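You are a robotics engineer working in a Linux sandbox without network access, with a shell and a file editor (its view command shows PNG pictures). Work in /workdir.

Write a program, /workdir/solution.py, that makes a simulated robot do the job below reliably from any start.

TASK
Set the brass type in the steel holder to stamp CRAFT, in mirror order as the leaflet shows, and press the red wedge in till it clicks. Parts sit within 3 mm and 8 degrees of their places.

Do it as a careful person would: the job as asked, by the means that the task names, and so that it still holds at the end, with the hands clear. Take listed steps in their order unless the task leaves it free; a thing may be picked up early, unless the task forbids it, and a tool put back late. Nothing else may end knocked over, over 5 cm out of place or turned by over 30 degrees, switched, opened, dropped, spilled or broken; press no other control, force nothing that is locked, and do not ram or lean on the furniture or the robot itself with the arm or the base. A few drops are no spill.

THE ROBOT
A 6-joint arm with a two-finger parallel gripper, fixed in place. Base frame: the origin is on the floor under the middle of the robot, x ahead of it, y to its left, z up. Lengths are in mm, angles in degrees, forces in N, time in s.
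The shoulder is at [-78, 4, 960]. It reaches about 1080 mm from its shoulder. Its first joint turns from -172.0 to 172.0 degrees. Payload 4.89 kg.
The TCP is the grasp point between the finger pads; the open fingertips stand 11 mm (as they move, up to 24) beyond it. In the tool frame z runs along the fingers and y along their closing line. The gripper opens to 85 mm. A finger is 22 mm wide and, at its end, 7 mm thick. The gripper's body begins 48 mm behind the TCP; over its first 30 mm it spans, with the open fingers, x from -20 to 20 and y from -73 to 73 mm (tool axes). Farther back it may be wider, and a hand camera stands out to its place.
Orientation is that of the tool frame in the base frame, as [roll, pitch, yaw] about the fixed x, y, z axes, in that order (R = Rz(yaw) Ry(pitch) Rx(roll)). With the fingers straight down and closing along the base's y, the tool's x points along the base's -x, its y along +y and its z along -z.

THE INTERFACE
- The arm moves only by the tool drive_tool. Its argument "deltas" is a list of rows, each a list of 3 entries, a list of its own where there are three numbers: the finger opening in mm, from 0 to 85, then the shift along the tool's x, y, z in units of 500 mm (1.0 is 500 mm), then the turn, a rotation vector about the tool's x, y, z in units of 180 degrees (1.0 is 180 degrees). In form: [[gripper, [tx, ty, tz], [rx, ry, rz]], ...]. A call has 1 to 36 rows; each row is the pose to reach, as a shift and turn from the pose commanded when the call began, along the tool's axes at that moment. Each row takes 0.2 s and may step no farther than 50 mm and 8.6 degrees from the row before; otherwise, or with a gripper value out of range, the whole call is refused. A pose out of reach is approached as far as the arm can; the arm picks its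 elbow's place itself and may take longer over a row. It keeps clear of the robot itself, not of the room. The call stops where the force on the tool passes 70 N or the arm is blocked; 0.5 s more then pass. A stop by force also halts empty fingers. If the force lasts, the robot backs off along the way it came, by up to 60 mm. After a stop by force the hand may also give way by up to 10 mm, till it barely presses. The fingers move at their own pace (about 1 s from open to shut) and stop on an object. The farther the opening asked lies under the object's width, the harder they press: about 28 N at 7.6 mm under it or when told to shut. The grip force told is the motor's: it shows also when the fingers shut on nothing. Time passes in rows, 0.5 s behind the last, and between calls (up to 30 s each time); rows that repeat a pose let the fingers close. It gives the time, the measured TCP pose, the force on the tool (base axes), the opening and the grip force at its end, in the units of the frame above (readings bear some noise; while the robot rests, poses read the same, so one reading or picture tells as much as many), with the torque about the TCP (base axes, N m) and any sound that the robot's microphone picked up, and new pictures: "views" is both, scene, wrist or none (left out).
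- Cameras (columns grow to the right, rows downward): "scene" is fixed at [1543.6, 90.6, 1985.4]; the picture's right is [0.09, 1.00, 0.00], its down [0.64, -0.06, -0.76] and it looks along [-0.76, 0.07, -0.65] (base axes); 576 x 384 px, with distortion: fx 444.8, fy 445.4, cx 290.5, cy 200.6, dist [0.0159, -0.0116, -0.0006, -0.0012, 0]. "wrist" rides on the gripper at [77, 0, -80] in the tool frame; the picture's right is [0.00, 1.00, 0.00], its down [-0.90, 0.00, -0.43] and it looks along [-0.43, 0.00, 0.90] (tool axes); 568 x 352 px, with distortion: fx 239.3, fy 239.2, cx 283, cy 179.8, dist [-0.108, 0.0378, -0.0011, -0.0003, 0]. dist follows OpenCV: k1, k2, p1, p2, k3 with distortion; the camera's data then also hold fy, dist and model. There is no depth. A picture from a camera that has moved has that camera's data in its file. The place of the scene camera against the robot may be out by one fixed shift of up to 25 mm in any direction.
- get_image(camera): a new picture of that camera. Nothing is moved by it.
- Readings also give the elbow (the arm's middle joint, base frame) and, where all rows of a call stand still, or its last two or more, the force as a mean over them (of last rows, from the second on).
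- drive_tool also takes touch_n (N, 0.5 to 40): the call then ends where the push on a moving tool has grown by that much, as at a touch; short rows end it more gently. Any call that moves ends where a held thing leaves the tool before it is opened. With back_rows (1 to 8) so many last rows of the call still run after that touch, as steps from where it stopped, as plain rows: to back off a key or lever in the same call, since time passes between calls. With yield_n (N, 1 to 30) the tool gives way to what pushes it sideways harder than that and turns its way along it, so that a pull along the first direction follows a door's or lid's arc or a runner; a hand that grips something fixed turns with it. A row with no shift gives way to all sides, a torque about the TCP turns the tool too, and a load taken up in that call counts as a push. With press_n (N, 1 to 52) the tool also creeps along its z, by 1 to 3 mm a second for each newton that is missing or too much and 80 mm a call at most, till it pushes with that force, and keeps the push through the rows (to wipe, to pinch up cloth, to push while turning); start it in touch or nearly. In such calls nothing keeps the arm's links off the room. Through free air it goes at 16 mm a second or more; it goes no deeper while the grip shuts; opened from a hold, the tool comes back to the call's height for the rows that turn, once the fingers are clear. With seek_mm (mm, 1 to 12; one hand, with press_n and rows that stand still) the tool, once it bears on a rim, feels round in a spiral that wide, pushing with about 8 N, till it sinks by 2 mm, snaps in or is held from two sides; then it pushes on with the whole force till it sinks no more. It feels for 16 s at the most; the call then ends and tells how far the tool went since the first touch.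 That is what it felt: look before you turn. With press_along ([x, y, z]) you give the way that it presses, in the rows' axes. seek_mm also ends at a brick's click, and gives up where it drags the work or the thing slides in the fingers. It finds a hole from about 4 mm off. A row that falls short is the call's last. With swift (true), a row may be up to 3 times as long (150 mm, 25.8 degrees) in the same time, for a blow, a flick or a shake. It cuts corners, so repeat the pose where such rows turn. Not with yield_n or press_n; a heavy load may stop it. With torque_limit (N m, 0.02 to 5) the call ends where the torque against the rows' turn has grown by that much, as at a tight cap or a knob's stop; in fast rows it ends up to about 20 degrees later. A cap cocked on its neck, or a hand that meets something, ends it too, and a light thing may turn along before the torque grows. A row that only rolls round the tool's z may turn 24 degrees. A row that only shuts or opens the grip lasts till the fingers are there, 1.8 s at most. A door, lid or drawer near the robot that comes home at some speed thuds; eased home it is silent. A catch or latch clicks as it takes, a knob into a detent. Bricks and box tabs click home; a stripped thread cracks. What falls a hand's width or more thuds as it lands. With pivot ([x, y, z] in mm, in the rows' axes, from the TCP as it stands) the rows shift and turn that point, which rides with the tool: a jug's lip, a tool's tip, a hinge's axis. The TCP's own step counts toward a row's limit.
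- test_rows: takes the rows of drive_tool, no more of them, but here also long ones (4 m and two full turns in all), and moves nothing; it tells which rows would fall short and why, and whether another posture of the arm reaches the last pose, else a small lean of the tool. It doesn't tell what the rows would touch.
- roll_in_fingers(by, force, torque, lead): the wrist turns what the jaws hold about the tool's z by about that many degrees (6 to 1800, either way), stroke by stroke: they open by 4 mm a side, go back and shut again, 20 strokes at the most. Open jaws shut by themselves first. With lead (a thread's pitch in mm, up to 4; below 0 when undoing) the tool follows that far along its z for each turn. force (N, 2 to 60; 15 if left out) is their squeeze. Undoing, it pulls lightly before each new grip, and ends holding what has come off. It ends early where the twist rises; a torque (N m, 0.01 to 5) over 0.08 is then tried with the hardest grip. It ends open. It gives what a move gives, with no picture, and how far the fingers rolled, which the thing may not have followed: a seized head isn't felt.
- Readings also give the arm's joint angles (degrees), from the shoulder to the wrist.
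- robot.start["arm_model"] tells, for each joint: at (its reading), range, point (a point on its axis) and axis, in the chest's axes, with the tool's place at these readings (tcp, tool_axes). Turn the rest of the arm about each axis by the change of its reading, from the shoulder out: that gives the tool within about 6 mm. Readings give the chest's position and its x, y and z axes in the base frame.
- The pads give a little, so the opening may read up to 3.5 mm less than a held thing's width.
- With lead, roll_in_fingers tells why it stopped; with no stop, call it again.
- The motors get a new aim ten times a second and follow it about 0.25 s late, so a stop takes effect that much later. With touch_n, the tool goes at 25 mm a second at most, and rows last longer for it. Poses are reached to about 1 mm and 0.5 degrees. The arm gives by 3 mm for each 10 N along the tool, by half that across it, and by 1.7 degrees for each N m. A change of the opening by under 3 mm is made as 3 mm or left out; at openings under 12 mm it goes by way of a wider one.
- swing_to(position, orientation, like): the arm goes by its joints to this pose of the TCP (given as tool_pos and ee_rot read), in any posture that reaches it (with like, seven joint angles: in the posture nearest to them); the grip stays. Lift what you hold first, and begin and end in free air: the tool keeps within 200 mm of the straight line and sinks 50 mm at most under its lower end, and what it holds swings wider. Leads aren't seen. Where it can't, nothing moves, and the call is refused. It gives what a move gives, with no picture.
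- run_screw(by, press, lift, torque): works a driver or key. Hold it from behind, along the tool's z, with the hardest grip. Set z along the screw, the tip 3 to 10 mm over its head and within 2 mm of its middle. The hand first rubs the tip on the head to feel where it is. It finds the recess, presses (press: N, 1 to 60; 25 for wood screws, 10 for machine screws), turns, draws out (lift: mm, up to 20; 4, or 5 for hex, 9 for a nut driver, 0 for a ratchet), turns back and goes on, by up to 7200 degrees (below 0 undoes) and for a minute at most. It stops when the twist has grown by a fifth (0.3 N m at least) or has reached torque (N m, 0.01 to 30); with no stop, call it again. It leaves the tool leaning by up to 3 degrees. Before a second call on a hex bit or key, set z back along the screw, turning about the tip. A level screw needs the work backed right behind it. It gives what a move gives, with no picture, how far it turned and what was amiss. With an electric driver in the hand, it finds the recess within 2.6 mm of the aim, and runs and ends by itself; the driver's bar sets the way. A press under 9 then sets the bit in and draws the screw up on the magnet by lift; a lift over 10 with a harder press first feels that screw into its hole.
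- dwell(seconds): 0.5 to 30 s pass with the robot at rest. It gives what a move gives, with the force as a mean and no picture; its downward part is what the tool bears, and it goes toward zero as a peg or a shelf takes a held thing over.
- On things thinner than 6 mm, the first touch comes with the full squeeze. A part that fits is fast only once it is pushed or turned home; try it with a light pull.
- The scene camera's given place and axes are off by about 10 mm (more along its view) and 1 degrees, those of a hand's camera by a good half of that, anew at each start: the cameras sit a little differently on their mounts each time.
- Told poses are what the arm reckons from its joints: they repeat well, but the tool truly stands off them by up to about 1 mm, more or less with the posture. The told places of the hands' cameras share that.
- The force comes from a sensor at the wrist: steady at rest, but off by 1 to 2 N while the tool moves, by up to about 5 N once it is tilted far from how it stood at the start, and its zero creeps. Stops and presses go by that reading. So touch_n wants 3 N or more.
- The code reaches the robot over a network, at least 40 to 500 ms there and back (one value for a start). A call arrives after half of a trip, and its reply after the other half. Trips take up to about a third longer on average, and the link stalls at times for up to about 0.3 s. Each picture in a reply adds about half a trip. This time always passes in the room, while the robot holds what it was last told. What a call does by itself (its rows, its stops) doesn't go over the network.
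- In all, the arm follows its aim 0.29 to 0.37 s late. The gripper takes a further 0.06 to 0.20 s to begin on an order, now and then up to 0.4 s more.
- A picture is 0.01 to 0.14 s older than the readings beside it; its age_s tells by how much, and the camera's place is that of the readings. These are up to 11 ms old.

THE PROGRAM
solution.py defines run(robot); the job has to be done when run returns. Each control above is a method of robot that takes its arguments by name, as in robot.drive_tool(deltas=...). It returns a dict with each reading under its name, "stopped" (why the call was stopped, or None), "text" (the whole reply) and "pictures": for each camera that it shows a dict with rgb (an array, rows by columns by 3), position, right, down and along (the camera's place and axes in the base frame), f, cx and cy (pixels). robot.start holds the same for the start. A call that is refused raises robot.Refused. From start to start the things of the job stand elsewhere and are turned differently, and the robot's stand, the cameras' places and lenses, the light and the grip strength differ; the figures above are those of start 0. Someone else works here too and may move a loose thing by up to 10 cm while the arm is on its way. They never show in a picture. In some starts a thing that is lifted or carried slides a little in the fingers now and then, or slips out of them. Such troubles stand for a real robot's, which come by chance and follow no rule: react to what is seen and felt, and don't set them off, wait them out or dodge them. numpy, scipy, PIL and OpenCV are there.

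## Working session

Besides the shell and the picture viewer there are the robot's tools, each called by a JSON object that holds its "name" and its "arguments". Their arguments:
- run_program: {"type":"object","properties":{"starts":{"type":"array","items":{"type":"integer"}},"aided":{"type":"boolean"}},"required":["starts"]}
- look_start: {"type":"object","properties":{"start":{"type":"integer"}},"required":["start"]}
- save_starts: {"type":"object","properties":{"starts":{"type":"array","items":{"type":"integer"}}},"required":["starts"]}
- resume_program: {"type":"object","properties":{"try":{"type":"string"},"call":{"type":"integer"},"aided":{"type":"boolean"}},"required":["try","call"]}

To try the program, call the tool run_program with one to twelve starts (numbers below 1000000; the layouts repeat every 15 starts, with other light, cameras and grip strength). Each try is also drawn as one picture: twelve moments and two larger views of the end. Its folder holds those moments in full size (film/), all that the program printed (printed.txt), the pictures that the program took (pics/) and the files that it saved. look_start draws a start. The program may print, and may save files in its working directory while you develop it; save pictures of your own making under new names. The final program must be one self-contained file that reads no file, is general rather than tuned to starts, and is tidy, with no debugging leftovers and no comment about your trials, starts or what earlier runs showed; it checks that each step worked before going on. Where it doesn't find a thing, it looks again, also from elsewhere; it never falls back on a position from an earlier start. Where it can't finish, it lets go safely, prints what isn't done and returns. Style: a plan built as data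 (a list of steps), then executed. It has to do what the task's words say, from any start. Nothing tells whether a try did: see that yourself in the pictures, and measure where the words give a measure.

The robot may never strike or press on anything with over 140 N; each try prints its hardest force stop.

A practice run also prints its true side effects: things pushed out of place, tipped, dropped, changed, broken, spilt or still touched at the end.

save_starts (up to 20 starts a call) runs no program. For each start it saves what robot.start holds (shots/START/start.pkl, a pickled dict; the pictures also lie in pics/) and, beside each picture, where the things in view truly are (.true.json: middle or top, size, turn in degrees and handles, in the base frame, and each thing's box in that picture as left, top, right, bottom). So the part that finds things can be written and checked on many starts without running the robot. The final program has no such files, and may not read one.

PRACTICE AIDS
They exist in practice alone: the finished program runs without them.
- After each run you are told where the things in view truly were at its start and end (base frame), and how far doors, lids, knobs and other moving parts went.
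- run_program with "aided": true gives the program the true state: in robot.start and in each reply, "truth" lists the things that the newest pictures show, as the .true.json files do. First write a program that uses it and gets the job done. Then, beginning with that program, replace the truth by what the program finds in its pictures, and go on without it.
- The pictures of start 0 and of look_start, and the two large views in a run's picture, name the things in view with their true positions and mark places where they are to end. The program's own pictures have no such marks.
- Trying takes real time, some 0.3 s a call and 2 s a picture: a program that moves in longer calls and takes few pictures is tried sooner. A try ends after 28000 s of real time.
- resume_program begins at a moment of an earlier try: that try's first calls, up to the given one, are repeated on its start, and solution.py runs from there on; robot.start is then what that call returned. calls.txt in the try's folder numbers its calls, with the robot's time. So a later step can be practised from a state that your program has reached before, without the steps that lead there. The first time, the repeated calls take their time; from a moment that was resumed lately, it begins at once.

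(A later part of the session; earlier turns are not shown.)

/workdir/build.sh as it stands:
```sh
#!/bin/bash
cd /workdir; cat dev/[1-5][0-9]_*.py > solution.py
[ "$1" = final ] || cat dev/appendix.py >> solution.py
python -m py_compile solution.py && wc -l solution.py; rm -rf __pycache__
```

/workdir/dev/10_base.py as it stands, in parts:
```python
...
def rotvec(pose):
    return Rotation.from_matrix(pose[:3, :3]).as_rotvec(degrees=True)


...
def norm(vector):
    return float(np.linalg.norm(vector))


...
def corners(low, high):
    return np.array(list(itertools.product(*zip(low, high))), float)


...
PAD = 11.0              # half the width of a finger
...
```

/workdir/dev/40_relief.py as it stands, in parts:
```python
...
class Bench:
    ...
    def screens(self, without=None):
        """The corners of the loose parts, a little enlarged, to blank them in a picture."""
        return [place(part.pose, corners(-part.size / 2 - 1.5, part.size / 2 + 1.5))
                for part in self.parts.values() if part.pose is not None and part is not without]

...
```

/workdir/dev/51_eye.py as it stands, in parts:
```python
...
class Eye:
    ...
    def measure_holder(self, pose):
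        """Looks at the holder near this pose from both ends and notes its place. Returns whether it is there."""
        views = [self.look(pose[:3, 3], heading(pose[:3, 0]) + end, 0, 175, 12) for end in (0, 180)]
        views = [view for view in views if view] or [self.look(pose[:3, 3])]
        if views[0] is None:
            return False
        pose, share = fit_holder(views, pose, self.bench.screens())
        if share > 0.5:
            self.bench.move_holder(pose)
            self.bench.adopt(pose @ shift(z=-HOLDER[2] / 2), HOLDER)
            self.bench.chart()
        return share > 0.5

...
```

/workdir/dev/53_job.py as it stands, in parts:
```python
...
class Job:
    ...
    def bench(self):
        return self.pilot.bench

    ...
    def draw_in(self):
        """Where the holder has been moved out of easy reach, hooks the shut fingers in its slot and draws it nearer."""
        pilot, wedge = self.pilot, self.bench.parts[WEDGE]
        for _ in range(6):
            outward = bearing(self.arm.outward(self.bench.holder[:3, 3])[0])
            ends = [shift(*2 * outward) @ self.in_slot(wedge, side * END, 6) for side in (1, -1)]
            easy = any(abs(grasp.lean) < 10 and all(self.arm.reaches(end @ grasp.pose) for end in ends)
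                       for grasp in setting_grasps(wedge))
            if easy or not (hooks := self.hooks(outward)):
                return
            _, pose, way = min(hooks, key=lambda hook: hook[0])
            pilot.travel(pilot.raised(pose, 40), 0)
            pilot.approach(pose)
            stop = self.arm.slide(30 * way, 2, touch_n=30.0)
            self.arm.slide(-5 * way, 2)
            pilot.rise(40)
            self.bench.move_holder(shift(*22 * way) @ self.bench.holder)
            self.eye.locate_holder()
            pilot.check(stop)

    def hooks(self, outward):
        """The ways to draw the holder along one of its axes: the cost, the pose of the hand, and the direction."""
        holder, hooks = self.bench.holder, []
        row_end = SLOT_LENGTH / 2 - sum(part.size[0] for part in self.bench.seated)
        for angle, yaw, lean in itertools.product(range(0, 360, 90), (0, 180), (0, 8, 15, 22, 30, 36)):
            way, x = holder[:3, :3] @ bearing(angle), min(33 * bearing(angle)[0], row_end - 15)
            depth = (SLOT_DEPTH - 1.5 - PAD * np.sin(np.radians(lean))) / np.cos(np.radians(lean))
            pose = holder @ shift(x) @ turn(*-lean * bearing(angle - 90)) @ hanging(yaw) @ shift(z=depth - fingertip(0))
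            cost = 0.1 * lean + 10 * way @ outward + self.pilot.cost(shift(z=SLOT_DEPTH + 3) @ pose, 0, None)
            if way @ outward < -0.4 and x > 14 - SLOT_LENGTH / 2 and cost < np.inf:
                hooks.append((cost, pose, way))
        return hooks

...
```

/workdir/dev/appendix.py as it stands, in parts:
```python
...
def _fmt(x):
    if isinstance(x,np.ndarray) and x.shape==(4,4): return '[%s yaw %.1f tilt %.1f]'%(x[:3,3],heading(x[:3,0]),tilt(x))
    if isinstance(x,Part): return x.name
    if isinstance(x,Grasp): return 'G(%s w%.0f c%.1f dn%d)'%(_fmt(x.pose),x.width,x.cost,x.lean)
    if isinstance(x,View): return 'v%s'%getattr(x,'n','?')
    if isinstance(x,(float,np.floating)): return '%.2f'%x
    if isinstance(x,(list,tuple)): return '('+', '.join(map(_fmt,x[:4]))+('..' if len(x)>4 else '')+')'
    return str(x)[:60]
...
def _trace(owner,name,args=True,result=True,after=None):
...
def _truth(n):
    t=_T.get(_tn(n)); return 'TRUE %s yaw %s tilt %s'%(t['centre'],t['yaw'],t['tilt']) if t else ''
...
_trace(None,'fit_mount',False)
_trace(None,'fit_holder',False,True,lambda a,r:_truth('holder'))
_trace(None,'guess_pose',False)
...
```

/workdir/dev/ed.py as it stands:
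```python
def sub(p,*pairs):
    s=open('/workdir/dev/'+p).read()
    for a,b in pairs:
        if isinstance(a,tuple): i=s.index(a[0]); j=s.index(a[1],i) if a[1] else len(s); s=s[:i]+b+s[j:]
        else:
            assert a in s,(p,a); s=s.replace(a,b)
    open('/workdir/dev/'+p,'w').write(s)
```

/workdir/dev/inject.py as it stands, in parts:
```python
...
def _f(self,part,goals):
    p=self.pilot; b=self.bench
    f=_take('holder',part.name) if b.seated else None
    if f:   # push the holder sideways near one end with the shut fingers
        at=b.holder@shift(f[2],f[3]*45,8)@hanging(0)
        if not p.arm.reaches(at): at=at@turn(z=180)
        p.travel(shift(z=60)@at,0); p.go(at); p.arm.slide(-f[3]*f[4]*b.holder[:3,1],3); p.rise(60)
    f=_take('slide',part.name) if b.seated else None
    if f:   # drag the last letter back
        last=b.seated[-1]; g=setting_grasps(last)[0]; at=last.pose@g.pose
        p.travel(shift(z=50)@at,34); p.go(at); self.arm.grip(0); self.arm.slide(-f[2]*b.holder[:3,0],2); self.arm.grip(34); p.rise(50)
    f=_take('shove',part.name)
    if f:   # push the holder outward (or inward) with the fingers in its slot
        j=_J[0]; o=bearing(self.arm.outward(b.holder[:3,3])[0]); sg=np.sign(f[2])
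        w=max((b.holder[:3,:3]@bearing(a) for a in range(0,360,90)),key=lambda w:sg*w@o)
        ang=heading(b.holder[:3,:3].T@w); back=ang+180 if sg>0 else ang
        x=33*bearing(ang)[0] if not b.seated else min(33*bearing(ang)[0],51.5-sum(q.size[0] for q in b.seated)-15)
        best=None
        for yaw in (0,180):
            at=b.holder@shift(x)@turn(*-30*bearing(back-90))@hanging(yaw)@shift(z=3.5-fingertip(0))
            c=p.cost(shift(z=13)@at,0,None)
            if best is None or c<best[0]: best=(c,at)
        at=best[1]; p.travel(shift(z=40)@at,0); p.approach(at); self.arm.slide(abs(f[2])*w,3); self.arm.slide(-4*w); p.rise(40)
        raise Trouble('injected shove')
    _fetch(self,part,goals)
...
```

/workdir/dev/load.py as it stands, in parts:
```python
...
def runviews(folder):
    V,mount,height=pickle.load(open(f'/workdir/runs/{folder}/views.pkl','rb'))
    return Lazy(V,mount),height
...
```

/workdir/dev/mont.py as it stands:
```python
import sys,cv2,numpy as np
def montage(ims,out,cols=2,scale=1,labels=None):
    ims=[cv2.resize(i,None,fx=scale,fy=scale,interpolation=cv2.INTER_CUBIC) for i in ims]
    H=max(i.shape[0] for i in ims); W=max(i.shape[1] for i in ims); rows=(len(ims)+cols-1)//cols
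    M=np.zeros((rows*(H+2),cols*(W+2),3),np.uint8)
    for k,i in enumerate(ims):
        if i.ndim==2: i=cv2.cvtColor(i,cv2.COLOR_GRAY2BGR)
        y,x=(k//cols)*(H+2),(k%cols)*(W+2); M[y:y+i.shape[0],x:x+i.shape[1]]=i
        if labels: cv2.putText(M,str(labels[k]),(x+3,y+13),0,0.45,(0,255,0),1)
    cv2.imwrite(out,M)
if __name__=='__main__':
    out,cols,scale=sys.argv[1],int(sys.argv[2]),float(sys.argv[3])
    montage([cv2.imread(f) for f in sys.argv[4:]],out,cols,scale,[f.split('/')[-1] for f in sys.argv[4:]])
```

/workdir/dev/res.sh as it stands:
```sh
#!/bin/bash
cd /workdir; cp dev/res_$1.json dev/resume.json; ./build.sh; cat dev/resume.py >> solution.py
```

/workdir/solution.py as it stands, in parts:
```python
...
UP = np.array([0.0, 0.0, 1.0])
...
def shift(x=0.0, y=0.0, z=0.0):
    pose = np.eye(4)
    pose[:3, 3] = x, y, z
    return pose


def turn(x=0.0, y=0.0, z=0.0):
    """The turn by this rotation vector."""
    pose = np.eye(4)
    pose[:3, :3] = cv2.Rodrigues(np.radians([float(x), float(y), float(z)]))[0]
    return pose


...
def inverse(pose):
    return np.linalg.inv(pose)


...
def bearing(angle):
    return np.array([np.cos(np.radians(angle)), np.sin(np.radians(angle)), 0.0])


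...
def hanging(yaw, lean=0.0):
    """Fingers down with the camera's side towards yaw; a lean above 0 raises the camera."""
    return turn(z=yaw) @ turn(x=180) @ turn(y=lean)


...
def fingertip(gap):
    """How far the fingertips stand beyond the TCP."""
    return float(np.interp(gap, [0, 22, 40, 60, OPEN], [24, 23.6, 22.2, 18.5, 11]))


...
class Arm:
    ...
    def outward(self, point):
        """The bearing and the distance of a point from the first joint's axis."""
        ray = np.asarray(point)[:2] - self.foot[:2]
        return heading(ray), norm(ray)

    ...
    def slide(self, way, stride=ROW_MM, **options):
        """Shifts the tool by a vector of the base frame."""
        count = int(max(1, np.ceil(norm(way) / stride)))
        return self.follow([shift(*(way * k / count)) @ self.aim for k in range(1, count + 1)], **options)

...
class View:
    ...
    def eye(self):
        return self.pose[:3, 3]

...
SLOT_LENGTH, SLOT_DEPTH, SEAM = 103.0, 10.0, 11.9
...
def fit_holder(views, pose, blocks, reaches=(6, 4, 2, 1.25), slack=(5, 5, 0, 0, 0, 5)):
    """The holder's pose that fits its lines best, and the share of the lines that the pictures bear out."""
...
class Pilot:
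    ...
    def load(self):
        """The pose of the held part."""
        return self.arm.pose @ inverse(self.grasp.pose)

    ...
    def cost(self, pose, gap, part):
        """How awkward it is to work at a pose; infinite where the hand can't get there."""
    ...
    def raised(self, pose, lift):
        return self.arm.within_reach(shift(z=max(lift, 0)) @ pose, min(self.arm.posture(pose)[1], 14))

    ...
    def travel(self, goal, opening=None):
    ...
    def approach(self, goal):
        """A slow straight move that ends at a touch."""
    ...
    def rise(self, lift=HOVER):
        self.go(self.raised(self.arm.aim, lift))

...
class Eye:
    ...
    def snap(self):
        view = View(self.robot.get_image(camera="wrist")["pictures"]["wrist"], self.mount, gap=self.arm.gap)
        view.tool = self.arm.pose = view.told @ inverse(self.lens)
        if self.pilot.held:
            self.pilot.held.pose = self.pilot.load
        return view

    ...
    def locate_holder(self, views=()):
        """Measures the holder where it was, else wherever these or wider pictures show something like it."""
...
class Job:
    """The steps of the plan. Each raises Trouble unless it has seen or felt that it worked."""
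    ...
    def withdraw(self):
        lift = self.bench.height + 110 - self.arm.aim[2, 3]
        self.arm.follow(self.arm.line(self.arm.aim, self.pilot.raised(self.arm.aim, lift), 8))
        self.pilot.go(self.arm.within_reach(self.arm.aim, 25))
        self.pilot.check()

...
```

```bash
cd /workdir && cat > dev/exp_hook.py <<'EOF'


def run(robot):
    job=Job(robot); p=job.pilot; a=job.arm; b=job.bench
    def truth():
        job.eye.snap(); t=_T['type holder']; b.holder=shift(t['centre'][0]-1.3,t['centre'][1],765)@turn(z=t['yaw']+180); return t['centre'],t['yaw']
    job.withdraw(); job.eye.locate_holder()
    for lean,half,dip in ((22,11,0),(30,11,0),(30,7,0),(30,7,4),(36,7,4)):
        o=bearing(a.outward(b.holder[:3,3])[0])
        angle=min(range(0,360,90),key=lambda an:(b.holder[:3,:3]@bearing(an))@o); way=b.holder[:3,:3]@bearing(angle)
        depth=(SLOT_DEPTH-1.5-half*np.sin(np.radians(lean)))/np.cos(np.radians(lean))
        pose=min((b.holder@turn(*-lean*bearing(angle-90))@hanging(yaw)@shift(z=depth-fingertip(0)) for yaw in (0,180)),key=lambda q:p.cost(shift(z=13)@q,0,None))
        p.travel(p.raised(pose,40),0); before=truth(); p.approach(pose); F=[]
        for k in range(3):
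            a.slide(10*way-(k==0)*dip*UP,2,touch_n=30.); F.append((a.reply['ft_force'],(a.pose-a.aim)[:3,3].round(1).tolist()))
        a.slide(-5*way,2); p.rise(40)
        print(lean,half,dip,before,'->',truth(),F)
EOF
dev/res.sh 206; cat dev/exp_hook.py >> solution.py
cat > /tmp/h.py <<'EOF'
exec(open('dev/load.py').read())
import re
for folder in ('035_start214',):
    V,h=runviews(folder)
    L=open(f'runs/{folder}/dev.log').read().split('\n')
    for i,l in enumerate(L[:140]):
        if 'fit_holder' in l and 'look' in L[i-1] and 'look' in L[i-2]:
            ids=[int(re.search(r'-> v(\d+)',x).group(1)) for x in L[i-2:i]]
            views=[V[k] for k in ids]; t=views[-1].truth['type holder']
            pose=shift(t['centre'][0],t['centre'][1],h+24)@turn(z=t['yaw'])
            print(ids,[ '%d:%.1f/%.2f'%(d,(inverse(pose)@r[0])[0,3],r[1]) for d in (-40,-30,-20,-14,-8,-4,0,4,8,14,20,30,40) for r in [fit_holder(views,pose@shift(d),[])]])
EOF
python /tmp/h.py
```

```text
1977 solution.py
[15, 16] ['-40:-40.1/0.51', '-30:-22.6/0.58', '-20:-14.4/0.60', '-14:-14.4/0.60', '-8:-0.9/0.80', '-4:-0.9/0.79', '0:-0.9/0.80', '4:-0.9/0.79', '8:12.2/0.61', '14:12.2/0.61', '20:29.3/0.60', '30:31.6/0.60', '40:32.2/0.59']
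[17, 18] ['-40:-49.1/0.47', '-30:-23.7/0.56', '-20:-16.3/0.61', '-14:-16.3/0.61', '-8:-1.5/0.80', '-4:-1.5/0.80', '0:-1.5/0.80', '4:-1.5/0.80', '8:12.9/0.65', '14:12.9/0.65', '20:13.1/0.64', '30:24.7/0.60', '40:43.1/0.60']
[41, 42] ['-40:-48.4/0.45', '-30:-23.8/0.55', '-20:-16.5/0.59', '-14:-16.5/0.59', '-8:-1.2/0.79', '-4:-1.2/0.79', '0:-1.2/0.79', '4:-1.2/0.79', '8:13.2/0.64', '14:13.2/0.64', '20:27.4/0.61', '30:34.1/0.61', '40:34.3/0.62']
[57, 58] ['-40:-46.9/0.47', '-30:-23.5/0.58', '-20:-16.3/0.62', '-14:-16.3/0.62', '-8:-1.2/0.81', '-4:-1.2/0.81', '0:-1.2/0.81', '4:-1.2/0.81', '8:13.3/0.68', '14:13.4/0.69', '20:24.1/0.61', '30:33.9/0.63', '40:35.0/0.62']
```

{"name": "resume_program", "arguments": {"try": "032_start206", "call": 169, "aided": true}}

```text
start 206: the program ran to its end; ended at 492 s after 55 calls; force stops 0; side effects: none; picture: runs/036_start206/film.png
truly, at the start (base frame, mm): type holder middle [419.0, 825.0, 752.0], turned -11.0 degrees; letter c type middle [432.0, 897.0, 752.0], turned 120.0 degrees; letter r type middle [422.0, 635.0, 752.0], turned -176.0 degrees; letter a type middle [218.0, 912.0, 752.0], turned 71.0 degrees; letter f type middle [367.0, 737.0, 752.0], turned -129.0 degrees; letter t type middle [355.0, 667.0, 752.0], turned -93.0 degrees; locking wedge middle [460.0, 715.0, 748.0], turned -139.0 degrees; letter e type middle [205.0, 770.0, 762.0], turned -4.0 degrees; type board middle [230.0, 793.0, 747.0], turned -4.0 degrees; letter g type middle [208.0, 820.0, 762.0], turned 176.0 degrees; letter j type middle [257.0, 867.0, 762.0], turned -4.0 degrees
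truly, at the end (base frame, mm): type holder middle [481.0, 754.0, 752.0], turned -14.0 degrees; letter c type middle [432.0, 897.0, 752.0], turned 120.0 degrees; letter r type middle [422.0, 635.0, 752.0], turned -176.0 degrees; letter a type middle [218.0, 912.0, 752.0], turned 71.0 degrees; letter f type middle [367.0, 737.0, 752.0], turned -129.0 degrees; letter t type middle [355.0, 667.0, 752.0], turned -93.0 degrees; locking wedge middle [394.0, 708.0, 751.0], turned -28.0 degrees; letter j type middle [257.0, 867.0, 762.0], turned -4.0 degrees; type board middle [230.0, 793.0, 747.0], turned -4.0 degrees; letter e type middle [205.0, 770.0, 762.0], turned -4.0 degrees; letter g type middle [208.0, 820.0, 762.0], turned 176.0 degrees; leaflet middle [444.0, 1066.0, 873.0], turned -5.0 degrees; cracked strap middle [744.0, 1014.0, 746.0], turned 8.0 degrees
22 11 0 ([500.0, 822.0, 752.0], -14.0) -> ([497.0, 813.0, 752.0], -14.0) [([1.1, 2.8, 4.8], [-0.1, 0.5, 2.0]), ([2.9, 11.1, 8.6], [0.4, 3.5, 4.7]), ([1.5, 6.8, 10.0], [0.7, 1.6, 5.1])]
30 11 0 ([497.0, 813.0, 752.0], -14.0) -> ([496.0, 808.0, 752.0], -14.0) [([2.8, 7.4, 4.6], [0.6, 2.2, 2.4]), ([1.9, 4.9, 8.0], [0.0, 1.6, 4.2]), ([1.0, 5.6, 8.2], [-0.1, 2.1, 4.3])]
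30 7 0 ([496.0, 808.0, 752.0], -14.0) -> ([492.0, 793.0, 752.0], -14.0) [([3.7, 11.5, 6.2], [0.5, 3.1, 3.4]), ([3.7, 11.1, 6.9], [0.4, 3.3, 4.3]), ([4.5, 13.2, 10.0], [0.4, 3.7, 5.9])]
30 7 4 ([492.0, 793.0, 752.0], -14.0) -> ([487.0, 775.0, 752.0], -14.0) [([4.0, 13.5, 10.7], [0.7, 4.1, 6.9]), ([3.1, 13.3, 12.5], [0.7, 3.8, 7.8]), ([2.4, 11.1, 13.7], [1.0, 2.9, 8.3])]
36 7 4 ([487.0, 775.0, 752.0], -14.0) -> ([481.0, 754.0, 752.0], -14.0) [([4.2, 14.9, 12.7], [0.9, 4.0, 7.7]), ([4.0, 14.9, 13.9], [0.5, 4.0, 8.2]), ([3.2, 16.7, 15.0], [0.4, 4.4, 8.7])]
```

```bash
cd /workdir && python - <<'EOF'
exec(open('dev/ed.py').read())
sub('53_job.py',
("""            stop = self.arm.slide(30 * way, 2, touch_n=30.0)
            self.arm.slide(-5 * way, 2)
""","""            stop = self.arm.slide(8 * way - 5 * UP, 2, touch_n=30.0) or self.arm.slide(24 * way, 2, touch_n=30.0)
            self.arm.slide(5 * UP - 6 * way, 2)
"""),
("""            depth = (SLOT_DEPTH - 1.5 - PAD * np.sin(np.radians(lean))) / np.cos(np.radians(lean))
""","""            heel = np.abs(bearing(angle)) @ (PAD, 7, 0) * np.sin(np.radians(lean))
            depth = (SLOT_DEPTH - 1.5 - heel) / np.cos(np.radians(lean))
"""),
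("cost = 0.1 * lean + 10 * way @ outward","cost = 0.25 * lean + 12 * way @ outward"))
sub('51_eye.py',
("""        pose, share = fit_holder(views, pose, self.bench.screens())
        if share > 0.5:""","""        fits = [fit_holder(views, pose @ shift(along), self.bench.screens()) for along in range(-100, 101, 10)]
        pose, share = max(fits, key=lambda fit: fit[1])     # its long edges alone fit anywhere along its length
        if share > 0.5:"""))
EOF
cat > /tmp/h.py <<'EOF'
exec(open('dev/load.py').read())
import re
for folder in sorted(glob.glob('runs/032_*'))+sorted(glob.glob('runs/026_*')):
    V,h=runviews(folder[5:]); L=open(f'{folder}/dev.log').read().split('\n'); out=[]
    for i,l in enumerate(L):
        if 'fit_holder' in l and re.search('0 175 12 -> v',L[i-1]) and re.search('0 175 12 -> v',L[i-2]) and len(out)<3:
            ids=[int(re.search(r'-> v(\d+)',x).group(1)) for x in L[i-2:i]]
            if max(ids)>255: continue
            views=[V[k] for k in ids]; T=views[-1].truth; t=T['type holder']
            blocks=[corners(np.array(q['centre'])-13,np.array(q['centre'])+13) for n,q in T.items() if n.startswith('letter') or 'wedge' in n]
            pose=shift(t['centre'][0],t['centre'][1],h+24)@turn(z=t['yaw']); t0=time.time()
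            fits=[((inverse(pose)@r[0])[0,3],r[1]) for d in range(-95,100,10) for r in [fit_holder(views,pose@shift(d),blocks)]]
            good=[s for x,s in fits if abs(x)<3]; bad=max((s,x) for x,s in fits if abs(x)>=3)
            out.append('%.2f(%d) vs %.2f@%d'%(max(good,default=0),len(good),*bad))
    print(folder[5:],out,'%.1fs'%(time.time()-t0),flush=True)
EOF
python /tmp/h.py
```

```text
032_start200 ['0.87(2) vs 0.75@13'] 1.4s
032_start201 ['0.86(2) vs 0.70@13', '0.92(2) vs 0.71@13'] 1.0s
032_start202 ['0.86(2) vs 0.67@12'] 1.1s
032_start203 ['0.89(2) vs 0.74@-14', '0.84(2) vs 0.73@-15', '0.87(2) vs 0.74@-15'] 1.0s
032_start204 ['0.91(2) vs 0.83@-11', '0.93(1) vs 0.81@-11', '0.92(2) vs 0.76@-9'] 0.9s
032_start205 ['0.84(2) vs 0.66@-14'] 1.0s
032_start206 ['0.91(2) vs 0.77@-15', '0.84(1) vs 0.68@-16', '0.92(2) vs 0.76@15'] 0.9s
032_start207 ['0.83(2) vs 0.66@15'] 0.9s
032_start208 ['0.81(2) vs 0.61@-13', '0.86(2) vs 0.66@13'] 1.1s
032_start209 ['0.79(2) vs 0.60@15'] 1.0s
032_start210 ['0.82(2) vs 0.63@-13'] 1.0s
032_start211 ['0.88(2) vs 0.78@-13'] 1.1s
026_start121 ['0.79(2) vs 0.62@-15', '0.81(1) vs 0.61@-17', '0.93(2) vs 0.76@-14'] 1.0s
026_start122 ['0.84(2) vs 0.64@-31', '0.82(2) vs 0.67@15'] 1.0s
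026_start124 ['0.74(2) vs 0.55@13', '0.81(2) vs 0.61@-14', '0.79(2) vs 0.60@-14'] 1.3s
026_start126 ['0.76(2) vs 0.64@14', '0.74(2) vs 0.62@-17', '0.85(2) vs 0.64@-14'] 1.1s
026_start127 ['0.70(2) vs 0.59@13'] 1.1s
026_start128 ['0.93(2) vs 0.79@-14'] 1.0s
026_start129 ['0.89(2) vs 0.77@-12', '0.83(2) vs 0.70@-13', '0.90(2) vs 0.70@-9'] 1.0s
026_start131 ['0.70(2) vs 0.57@-13', '0.77(2) vs 0.62@-12', '0.75(2) vs 0.61@15'] 1.0s
026_start132 ['0.75(2) vs 0.61@15', '0.84(2) vs 0.69@9', '0.76(2) vs 0.60@15'] 1.0s
026_start138 ['0.88(2) vs 0.72@14', '0.91(2) vs 0.71@-14', '0.91(2) vs 0.73@-13'] 1.0s
```

```bash
cd /workdir && sed -i 's/for along in range(-100, 101, 10)\]/for along in range(-96, 97, 8)]/' dev/51_eye.py && cat > /tmp/h.py <<'EOF'
exec(open('dev/load.py').read())
import re
for folder in sorted(glob.glob('runs/032_*'))[::2]+sorted(glob.glob('runs/026_*'))[::3]:
    V,h=runviews(folder[5:]); L=open(f'{folder}/dev.log').read().split('\n'); out=[]
    for i,l in enumerate(L):
        if 'fit_holder' in l and re.search('0 175 12 -> v',L[i-1]) and re.search('0 175 12 -> v',L[i-2]) and len(out)<1:
            ids=[int(re.search(r'-> v(\d+)',x).group(1)) for x in L[i-2:i]]
            views=[V[k] for k in ids]; T=views[-1].truth; t=T['type holder']
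            blocks=[corners(np.array(q['centre'])-13,np.array(q['centre'])+13) for n,q in T.items() if n.startswith('letter') or 'wedge' in n]
            pose=shift(t['centre'][0],t['centre'][1],h+24)@turn(z=t['yaw'])
            for y,a in ((5,0),(8,0),(12,0),(18,0),(-18,0),(24,0),(-24,0),(42,0),(60,0),(0,8),(0,14),(10,8),(0,25)):
                r=max((fit_holder(views,pose@shift(3,y)@turn(z=a)@shift(d),blocks) for d in range(-96,97,8)),key=lambda r:r[1]); e=inverse(pose)@r[0]
                ok=norm(e[:2,3])<3 and norm(rotvec(e))<2
                out.append('ok' if ok else '%.2f'%r[1]+('!'+str(e[:2,3].round()) if r[1]>0.5 else ''))
    print(folder[5:],' '.join(out),flush=True)
EOF
python /tmp/h.py
```

```text
032_start200 ok ok 0.31 0.31 0.30 0.23 0.31 0.26 0.23 ok ok 0.71![-20.  -0.] 0.14
032_start202 ok ok 0.31 0.31 0.31 0.27 0.34 0.22 0.17 ok ok 0.59![-26.   0.] 0.12
032_start204 ok ok 0.30 0.30 0.28 0.30 0.28 0.26 0.20 ok ok 0.83![-11.   1.] 0.12
032_start206 ok 0.46 0.34 0.33 0.31 0.37 0.31 0.28 0.22 ok ok 0.75![-20.  -0.] 0.12
032_start208 ok ok 0.29 0.29 0.29 0.28 0.29 0.23 0.22 ok ok 0.58![-19.  -0.] 0.14
032_start210 ok ok 0.30 0.21 0.32 0.29 0.32 0.25 0.20 ok ok ok 0.12
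026_start121 ok ok 0.32 0.32 0.32 0.30 0.30 0.25 0.20 ok ok 0.59![-19.   0.] 0.12
026_start126 ok ok 0.29 0.29 0.29 0.28 0.22 0.26 0.23 ok ok ok 0.11
026_start129 ok 0.58![51. -1.] 0.31 0.31 0.31 0.31 0.32 0.24 0.19 ok ok 0.76![-18.  -0.] 0.16
026_start138 ok ok 0.31 0.31 0.29 0.31 0.30 0.25 0.23 ok ok 0.70![-13.  -0.] 0.14
```

```bash
cd /workdir && python - <<'EOF'
exec(open('dev/ed.py').read())
sub('51_eye.py',
("""        fits = [fit_holder(views, pose @ shift(along), self.bench.screens()) for along in range(-96, 97, 8)]
        pose, share = max(fits, key=lambda fit: fit[1])     # its long edges alone fit anywhere along its length
""","""        for _ in range(2):      # its long edges alone fit anywhere along its length
            fits = [fit_holder(views, pose @ shift(along), self.bench.screens()) for along in range(-96, 97, 8)]
            pose, share = max(fits, key=lambda fit: fit[1])
"""))
s=open('dev/inject.py').read()
s=s.replace("at=b.holder@shift(x)@turn(*-30*bearing(back-90))@hanging(yaw)@shift(z=3.5-fingertip(0))","at=b.holder@shift(x)@turn(*-22*bearing(back-90))@hanging(yaw)@shift(z=5.5-fingertip(0))")
s=s.replace("""p.travel(shift(z=40)@at,0); p.approach(at); self.arm.slide(abs(f[2])*w,3); self.arm.slide(-4*w); p.rise(40)""",
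"""p.travel(shift(z=40)@at,0); p.approach(at); self.arm.slide(-6*UP,2); self.arm.slide(abs(f[2])*w,3); self.arm.slide(-4*w+6*UP); p.rise(40)""")
open('dev/inject.py','w').write(s)
EOF
echo '{"7":[["shove","wedge",80]],"4":[["shove","wedge",70]],"0":[["shove","wedge",85]],"9":[["shove","A",50]]}' > dev/faults.json; ./build.sh && cat dev/inject.py >> solution.py
```

```text
1980 solution.py
```

{"name": "run_program", "arguments": {"starts": [217,214,225,219], "aided": true}}

```text
start 217: the program ran to its end; ended at 1257 s after 593 calls; force stops 0; side effects: none; picture: runs/037_start217/film.png
truly, at the start (base frame, mm): type holder middle [896.0, -369.0, 752.0], turned 66.0 degrees; letter c type middle [709.0, -250.0, 752.0], turned -143.0 degrees; letter r type middle [818.0, -15.0, 752.0], turned -151.0 degrees; letter a type middle [964.0, -122.0, 752.0], turned 102.0 degrees; letter f type middle [714.0, -202.0, 752.0], turned 154.0 degrees; letter t type middle [879.0, -204.0, 752.0], turned 166.0 degrees; locking wedge middle [817.0, -193.0, 748.0], turned -8.0 degrees
truly, at the end (base frame, mm): type holder middle [884.0, -365.0, 752.0], turned 67.0 degrees; letter c type middle [900.0, -325.0, 766.0], turned 68.0 degrees; letter r type middle [893.0, -342.0, 766.0], turned 68.0 degrees; letter a type middle [886.0, -360.0, 766.0], turned 68.0 degrees; letter f type middle [879.0, -376.0, 766.0], turned 68.0 degrees; letter t type middle [874.0, -389.0, 766.0], turned 68.0 degrees; locking wedge middle [868.0, -405.0, 769.0], turned -112.0 degrees; letter j type middle [915.0, -118.0, 762.0], turned -90.0 degrees; cracked strap middle [1064.0, -594.0, 746.0], turned -82.0 degrees; leaflet middle [1144.0, -275.0,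 873.0], turned -87.0 degrees; type board middle [840.0, -95.0, 747.0], turned -90.0 degrees; letter g type middle [865.0, -72.0, 762.0], turned 90.0 degrees; letter e type middle [815.0, -72.0, 762.0], turned -90.0 degrees; scrap tray middle [1060.0, -700.0, 752.0], turned -90.0 degrees
Could not feel which end of the slot takes the wedge: injected shove.
Could not feel which end of the slot takes the wedge: wedge slipped out of the fingers.
Could not set A: A slipped out of the fingers.
Could not set F: F slipped out of the fingers.
Could not set T: T slipped out of the fingers.
CRAFT is set and the wedge has clicked.

start 214: the program ran to its end; ended at 861 s after 439 calls; force stops 0; side effects: none; picture: runs/037_start214/film.png
truly, at the start (base frame, mm): type holder middle [367.0, 844.0, 752.0], turned 102.0 degrees; letter c type middle [468.0, 811.0, 752.0], turned -126.0 degrees; letter r type middle [188.0, 635.0, 752.0], turned -126.0 degrees; letter a type middle [332.0, 741.0, 752.0], turned 28.0 degrees; letter f type middle [371.0, 636.0, 752.0], turned -153.0 degrees; letter t type middle [275.0, 804.0, 752.0], turned 97.0 degrees; locking wedge middle [400.0, 706.0, 748.0], turned -90.0 degrees; letter e type middle [172.0, 765.0, 762.0], turned 0.0 degrees
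truly, at the end (base frame, mm): type holder middle [363.0, 860.0, 752.0], turned 101.0 degrees; letter c type middle [354.0, 902.0, 766.0], turned 101.0 degrees; letter r type middle [359.0, 884.0, 766.0], turned 101.0 degrees; letter a type middle [362.0, 865.0, 766.0], turned 101.0 degrees; letter f type middle [366.0, 848.0, 766.0], turned 101.0 degrees; letter t type middle [368.0, 834.0, 766.0], turned 101.0 degrees; locking wedge middle [372.0, 817.0, 769.0], turned -79.0 degrees; letter j type middle [218.0, 865.0, 762.0], turned 0.0 degrees; type board middle [195.0, 790.0, 747.0], turned 0.0 degrees; letter g type middle [172.0, 815.0, 762.0], turned -180.0 degrees; letter e type middle [172.0, 765.0, 762.0], turned 0.0 degrees; leaflet middle [391.0, 1067.0, 873.0], turned -6.0 degrees; cracked strap middle [694.0, 1014.0, 746.0], turned 8.0 degrees
Could not feel which end of the slot takes the wedge: injected shove.
CRAFT is set and the wedge has clicked.

start 225: the program ran to its end; ended at 712 s after 386 calls; force stops 0; side effects: none; picture: runs/037_start225/film.png
truly, at the start (base frame, mm): type holder middle [551.0, 744.0, 752.0], turned -71.0 degrees; letter c type middle [367.0, 589.0, 752.0], turned -153.0 degrees; letter r type middle [268.0, 589.0, 752.0], turned -178.0 degrees; letter a type middle [336.0, 688.0, 752.0], turned 26.0 degrees; letter f type middle [448.0, 625.0, 752.0], turned -33.0 degrees; letter t type middle [373.0, 852.0, 752.0], turned 147.0 degrees; locking wedge middle [393.0, 784.0, 748.0], turned 153.0 degrees
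truly, at the end (base frame, mm): type holder middle [565.0, 749.0, 752.0], turned -70.0 degrees; letter c type middle [579.0, 708.0, 766.0], turned -70.0 degrees; letter r type middle [573.0, 726.0, 766.0], turned -70.0 degrees; letter a type middle [566.0, 744.0, 766.0], turned -70.0 degrees; letter f type middle [560.0, 760.0, 766.0], turned -70.0 degrees; letter t type middle [555.0, 774.0, 766.0], turned -70.0 degrees; locking wedge middle [550.0, 790.0, 769.0], turned -70.0 degrees; leaflet middle [476.0, 1014.0, 873.0], turned 7.0 degrees; cracked strap middle [744.0, 964.0, 746.0], turned 8.0 degrees; letter j type middle [268.0, 815.0, 762.0], turned 0.0 degrees; type board middle [245.0, 740.0, 747.0], turned 0.0 degrees; letter g type middle [222.0, 765.0, 762.0], turned -180.0 degrees; scrap tray middle [850.0, 960.0, 752.0], turned 0.0 degrees
Could not feel which end of the slot takes the wedge: injected shove.
CRAFT is set and the wedge has clicked.

start 219: the program ran to its end; ended at 936 s after 457 calls; force stops 0; side effects: none; picture: runs/037_start219/film.png
truly, at the start (base frame, mm): type holder middle [875.0, -337.0, 752.0], turned -91.0 degrees; letter c type middle [851.0, -233.0, 752.0], turned -92.0 degrees; letter r type middle [703.0, -81.0, 752.0], turned -72.0 degrees; letter a type middle [791.0, -411.0, 752.0], turned -177.0 degrees; letter f type middle [684.0, -269.0, 752.0], turned 28.0 degrees; letter t type middle [787.0, -272.0, 752.0], turned 39.0 degrees; locking wedge middle [703.0, -187.0, 748.0], turned -2.0 degrees
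truly, at the end (base frame, mm): type holder middle [895.0, -338.0, 752.0], turned -92.0 degrees; letter c type middle [894.0, -381.0, 766.0], turned -92.0 degrees; letter r type middle [895.0, -363.0, 766.0], turned -92.0 degrees; letter a type middle [895.0, -343.0, 766.0], turned -92.0 degrees; letter f type middle [895.0, -326.0, 766.0], turned -92.0 degrees; letter t type middle [896.0, -312.0, 766.0], turned -92.0 degrees; locking wedge middle [896.0, -295.0, 769.0], turned 88.0 degrees; letter j type middle [915.0, -118.0, 762.0], turned -90.0 degrees; leaflet middle [1103.0, -247.0, 873.0], turned -92.0 degrees; type board middle [840.0, -95.0, 747.0], turned -90.0 degrees; letter g type middle [865.0, -72.0, 762.0], turned 90.0 degrees; letter e type middle [815.0, -72.0, 762.0], turned -90.0 degrees; cracked strap middle [1064.0, -594.0, 746.0], turned -82.0 degrees; scrap tray middle [1060.0, -700.0, 752.0], turned -90.0 degrees
Could not set A: injected shove.
CRAFT is set and the wedge has clicked.
```

```bash
cd /workdir; for s in 217 214 225 219; do echo == $s; grep -A60 INJECT runs/037_start$s/dev.log | grep -E "STOP|fit_holder" | awk '{k=$1; if(k!=p && p!="") print l; p=k; l=$0} END{print l}' | head -0; python - <<EOF
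import re
L=open('runs/037_start$s/dev.log').read().split('\n'); last=None
for l in L:
    m=re.search(r'fit_holder.*TRUE (\[.*\]) yaw (\S+)',l)
    if m and m.group(1)!=last: last=m.group(1); print(l.split()[0],last,m.group(2),end='; ')
    if 'STOP' in l and 'left the tool' not in l: print(l[:150])
print()
EOF
done; grep -c fit_holder runs/037_start217/dev.log
```

```text
== 217
91.5 [896.0, -369.0, 752.0] 66.0; 127.8 [963.0, -398.0, 752.0] 67.0; 185.0 [944.0, -390.0, 752.0] 67.0; 217.5 [924.0, -382.0, 752.0] 67.0; 247.9 [905.0, -373.0, 752.0] 67.0; 276.7 [884.0, -365.0, 752.0] 68.0; 
== 214
94.7 [367.0, 844.0, 752.0] 102.0; 128.0 [356.0, 902.0, 752.0] 102.0; 157.9 [359.0, 881.0, 752.0] 102.0; 187.5 [363.0, 860.0, 752.0] 102.0; 
== 225
88.8 [551.0, 744.0, 752.0] -71.0; 121.2 [622.0, 771.0, 752.0] -71.0; 175.7 [603.0, 764.0, 752.0] -71.0; 202.7 [584.0, 757.0, 752.0] -71.0; 229.2 [565.0, 749.0, 752.0] -70.0; 
== 219
101.9 [875.0, -337.0, 752.0] -91.0; 266.2 [875.0, -338.0, 752.0] -91.0; 427.0 [917.0, -339.0, 752.0] -92.0; 493.9 [895.0, -338.0, 752.0] -92.0; 
572
```

```bash
cd /workdir && python - <<'EOF'
s=open('dev/appendix.py').read()
s=s.replace("_trace(None,'fit_holder',False,True,lambda a,r:_truth('holder'))",
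"for _n in ('measure_holder','confirm_holder'): _trace(Eye,_n,False,True,lambda a,r:_fmt(a[0].bench.holder)+_truth('holder'))")
open('dev/appendix.py','w').write(s)
EOF
./build.sh
```

```text
1980 solution.py
```

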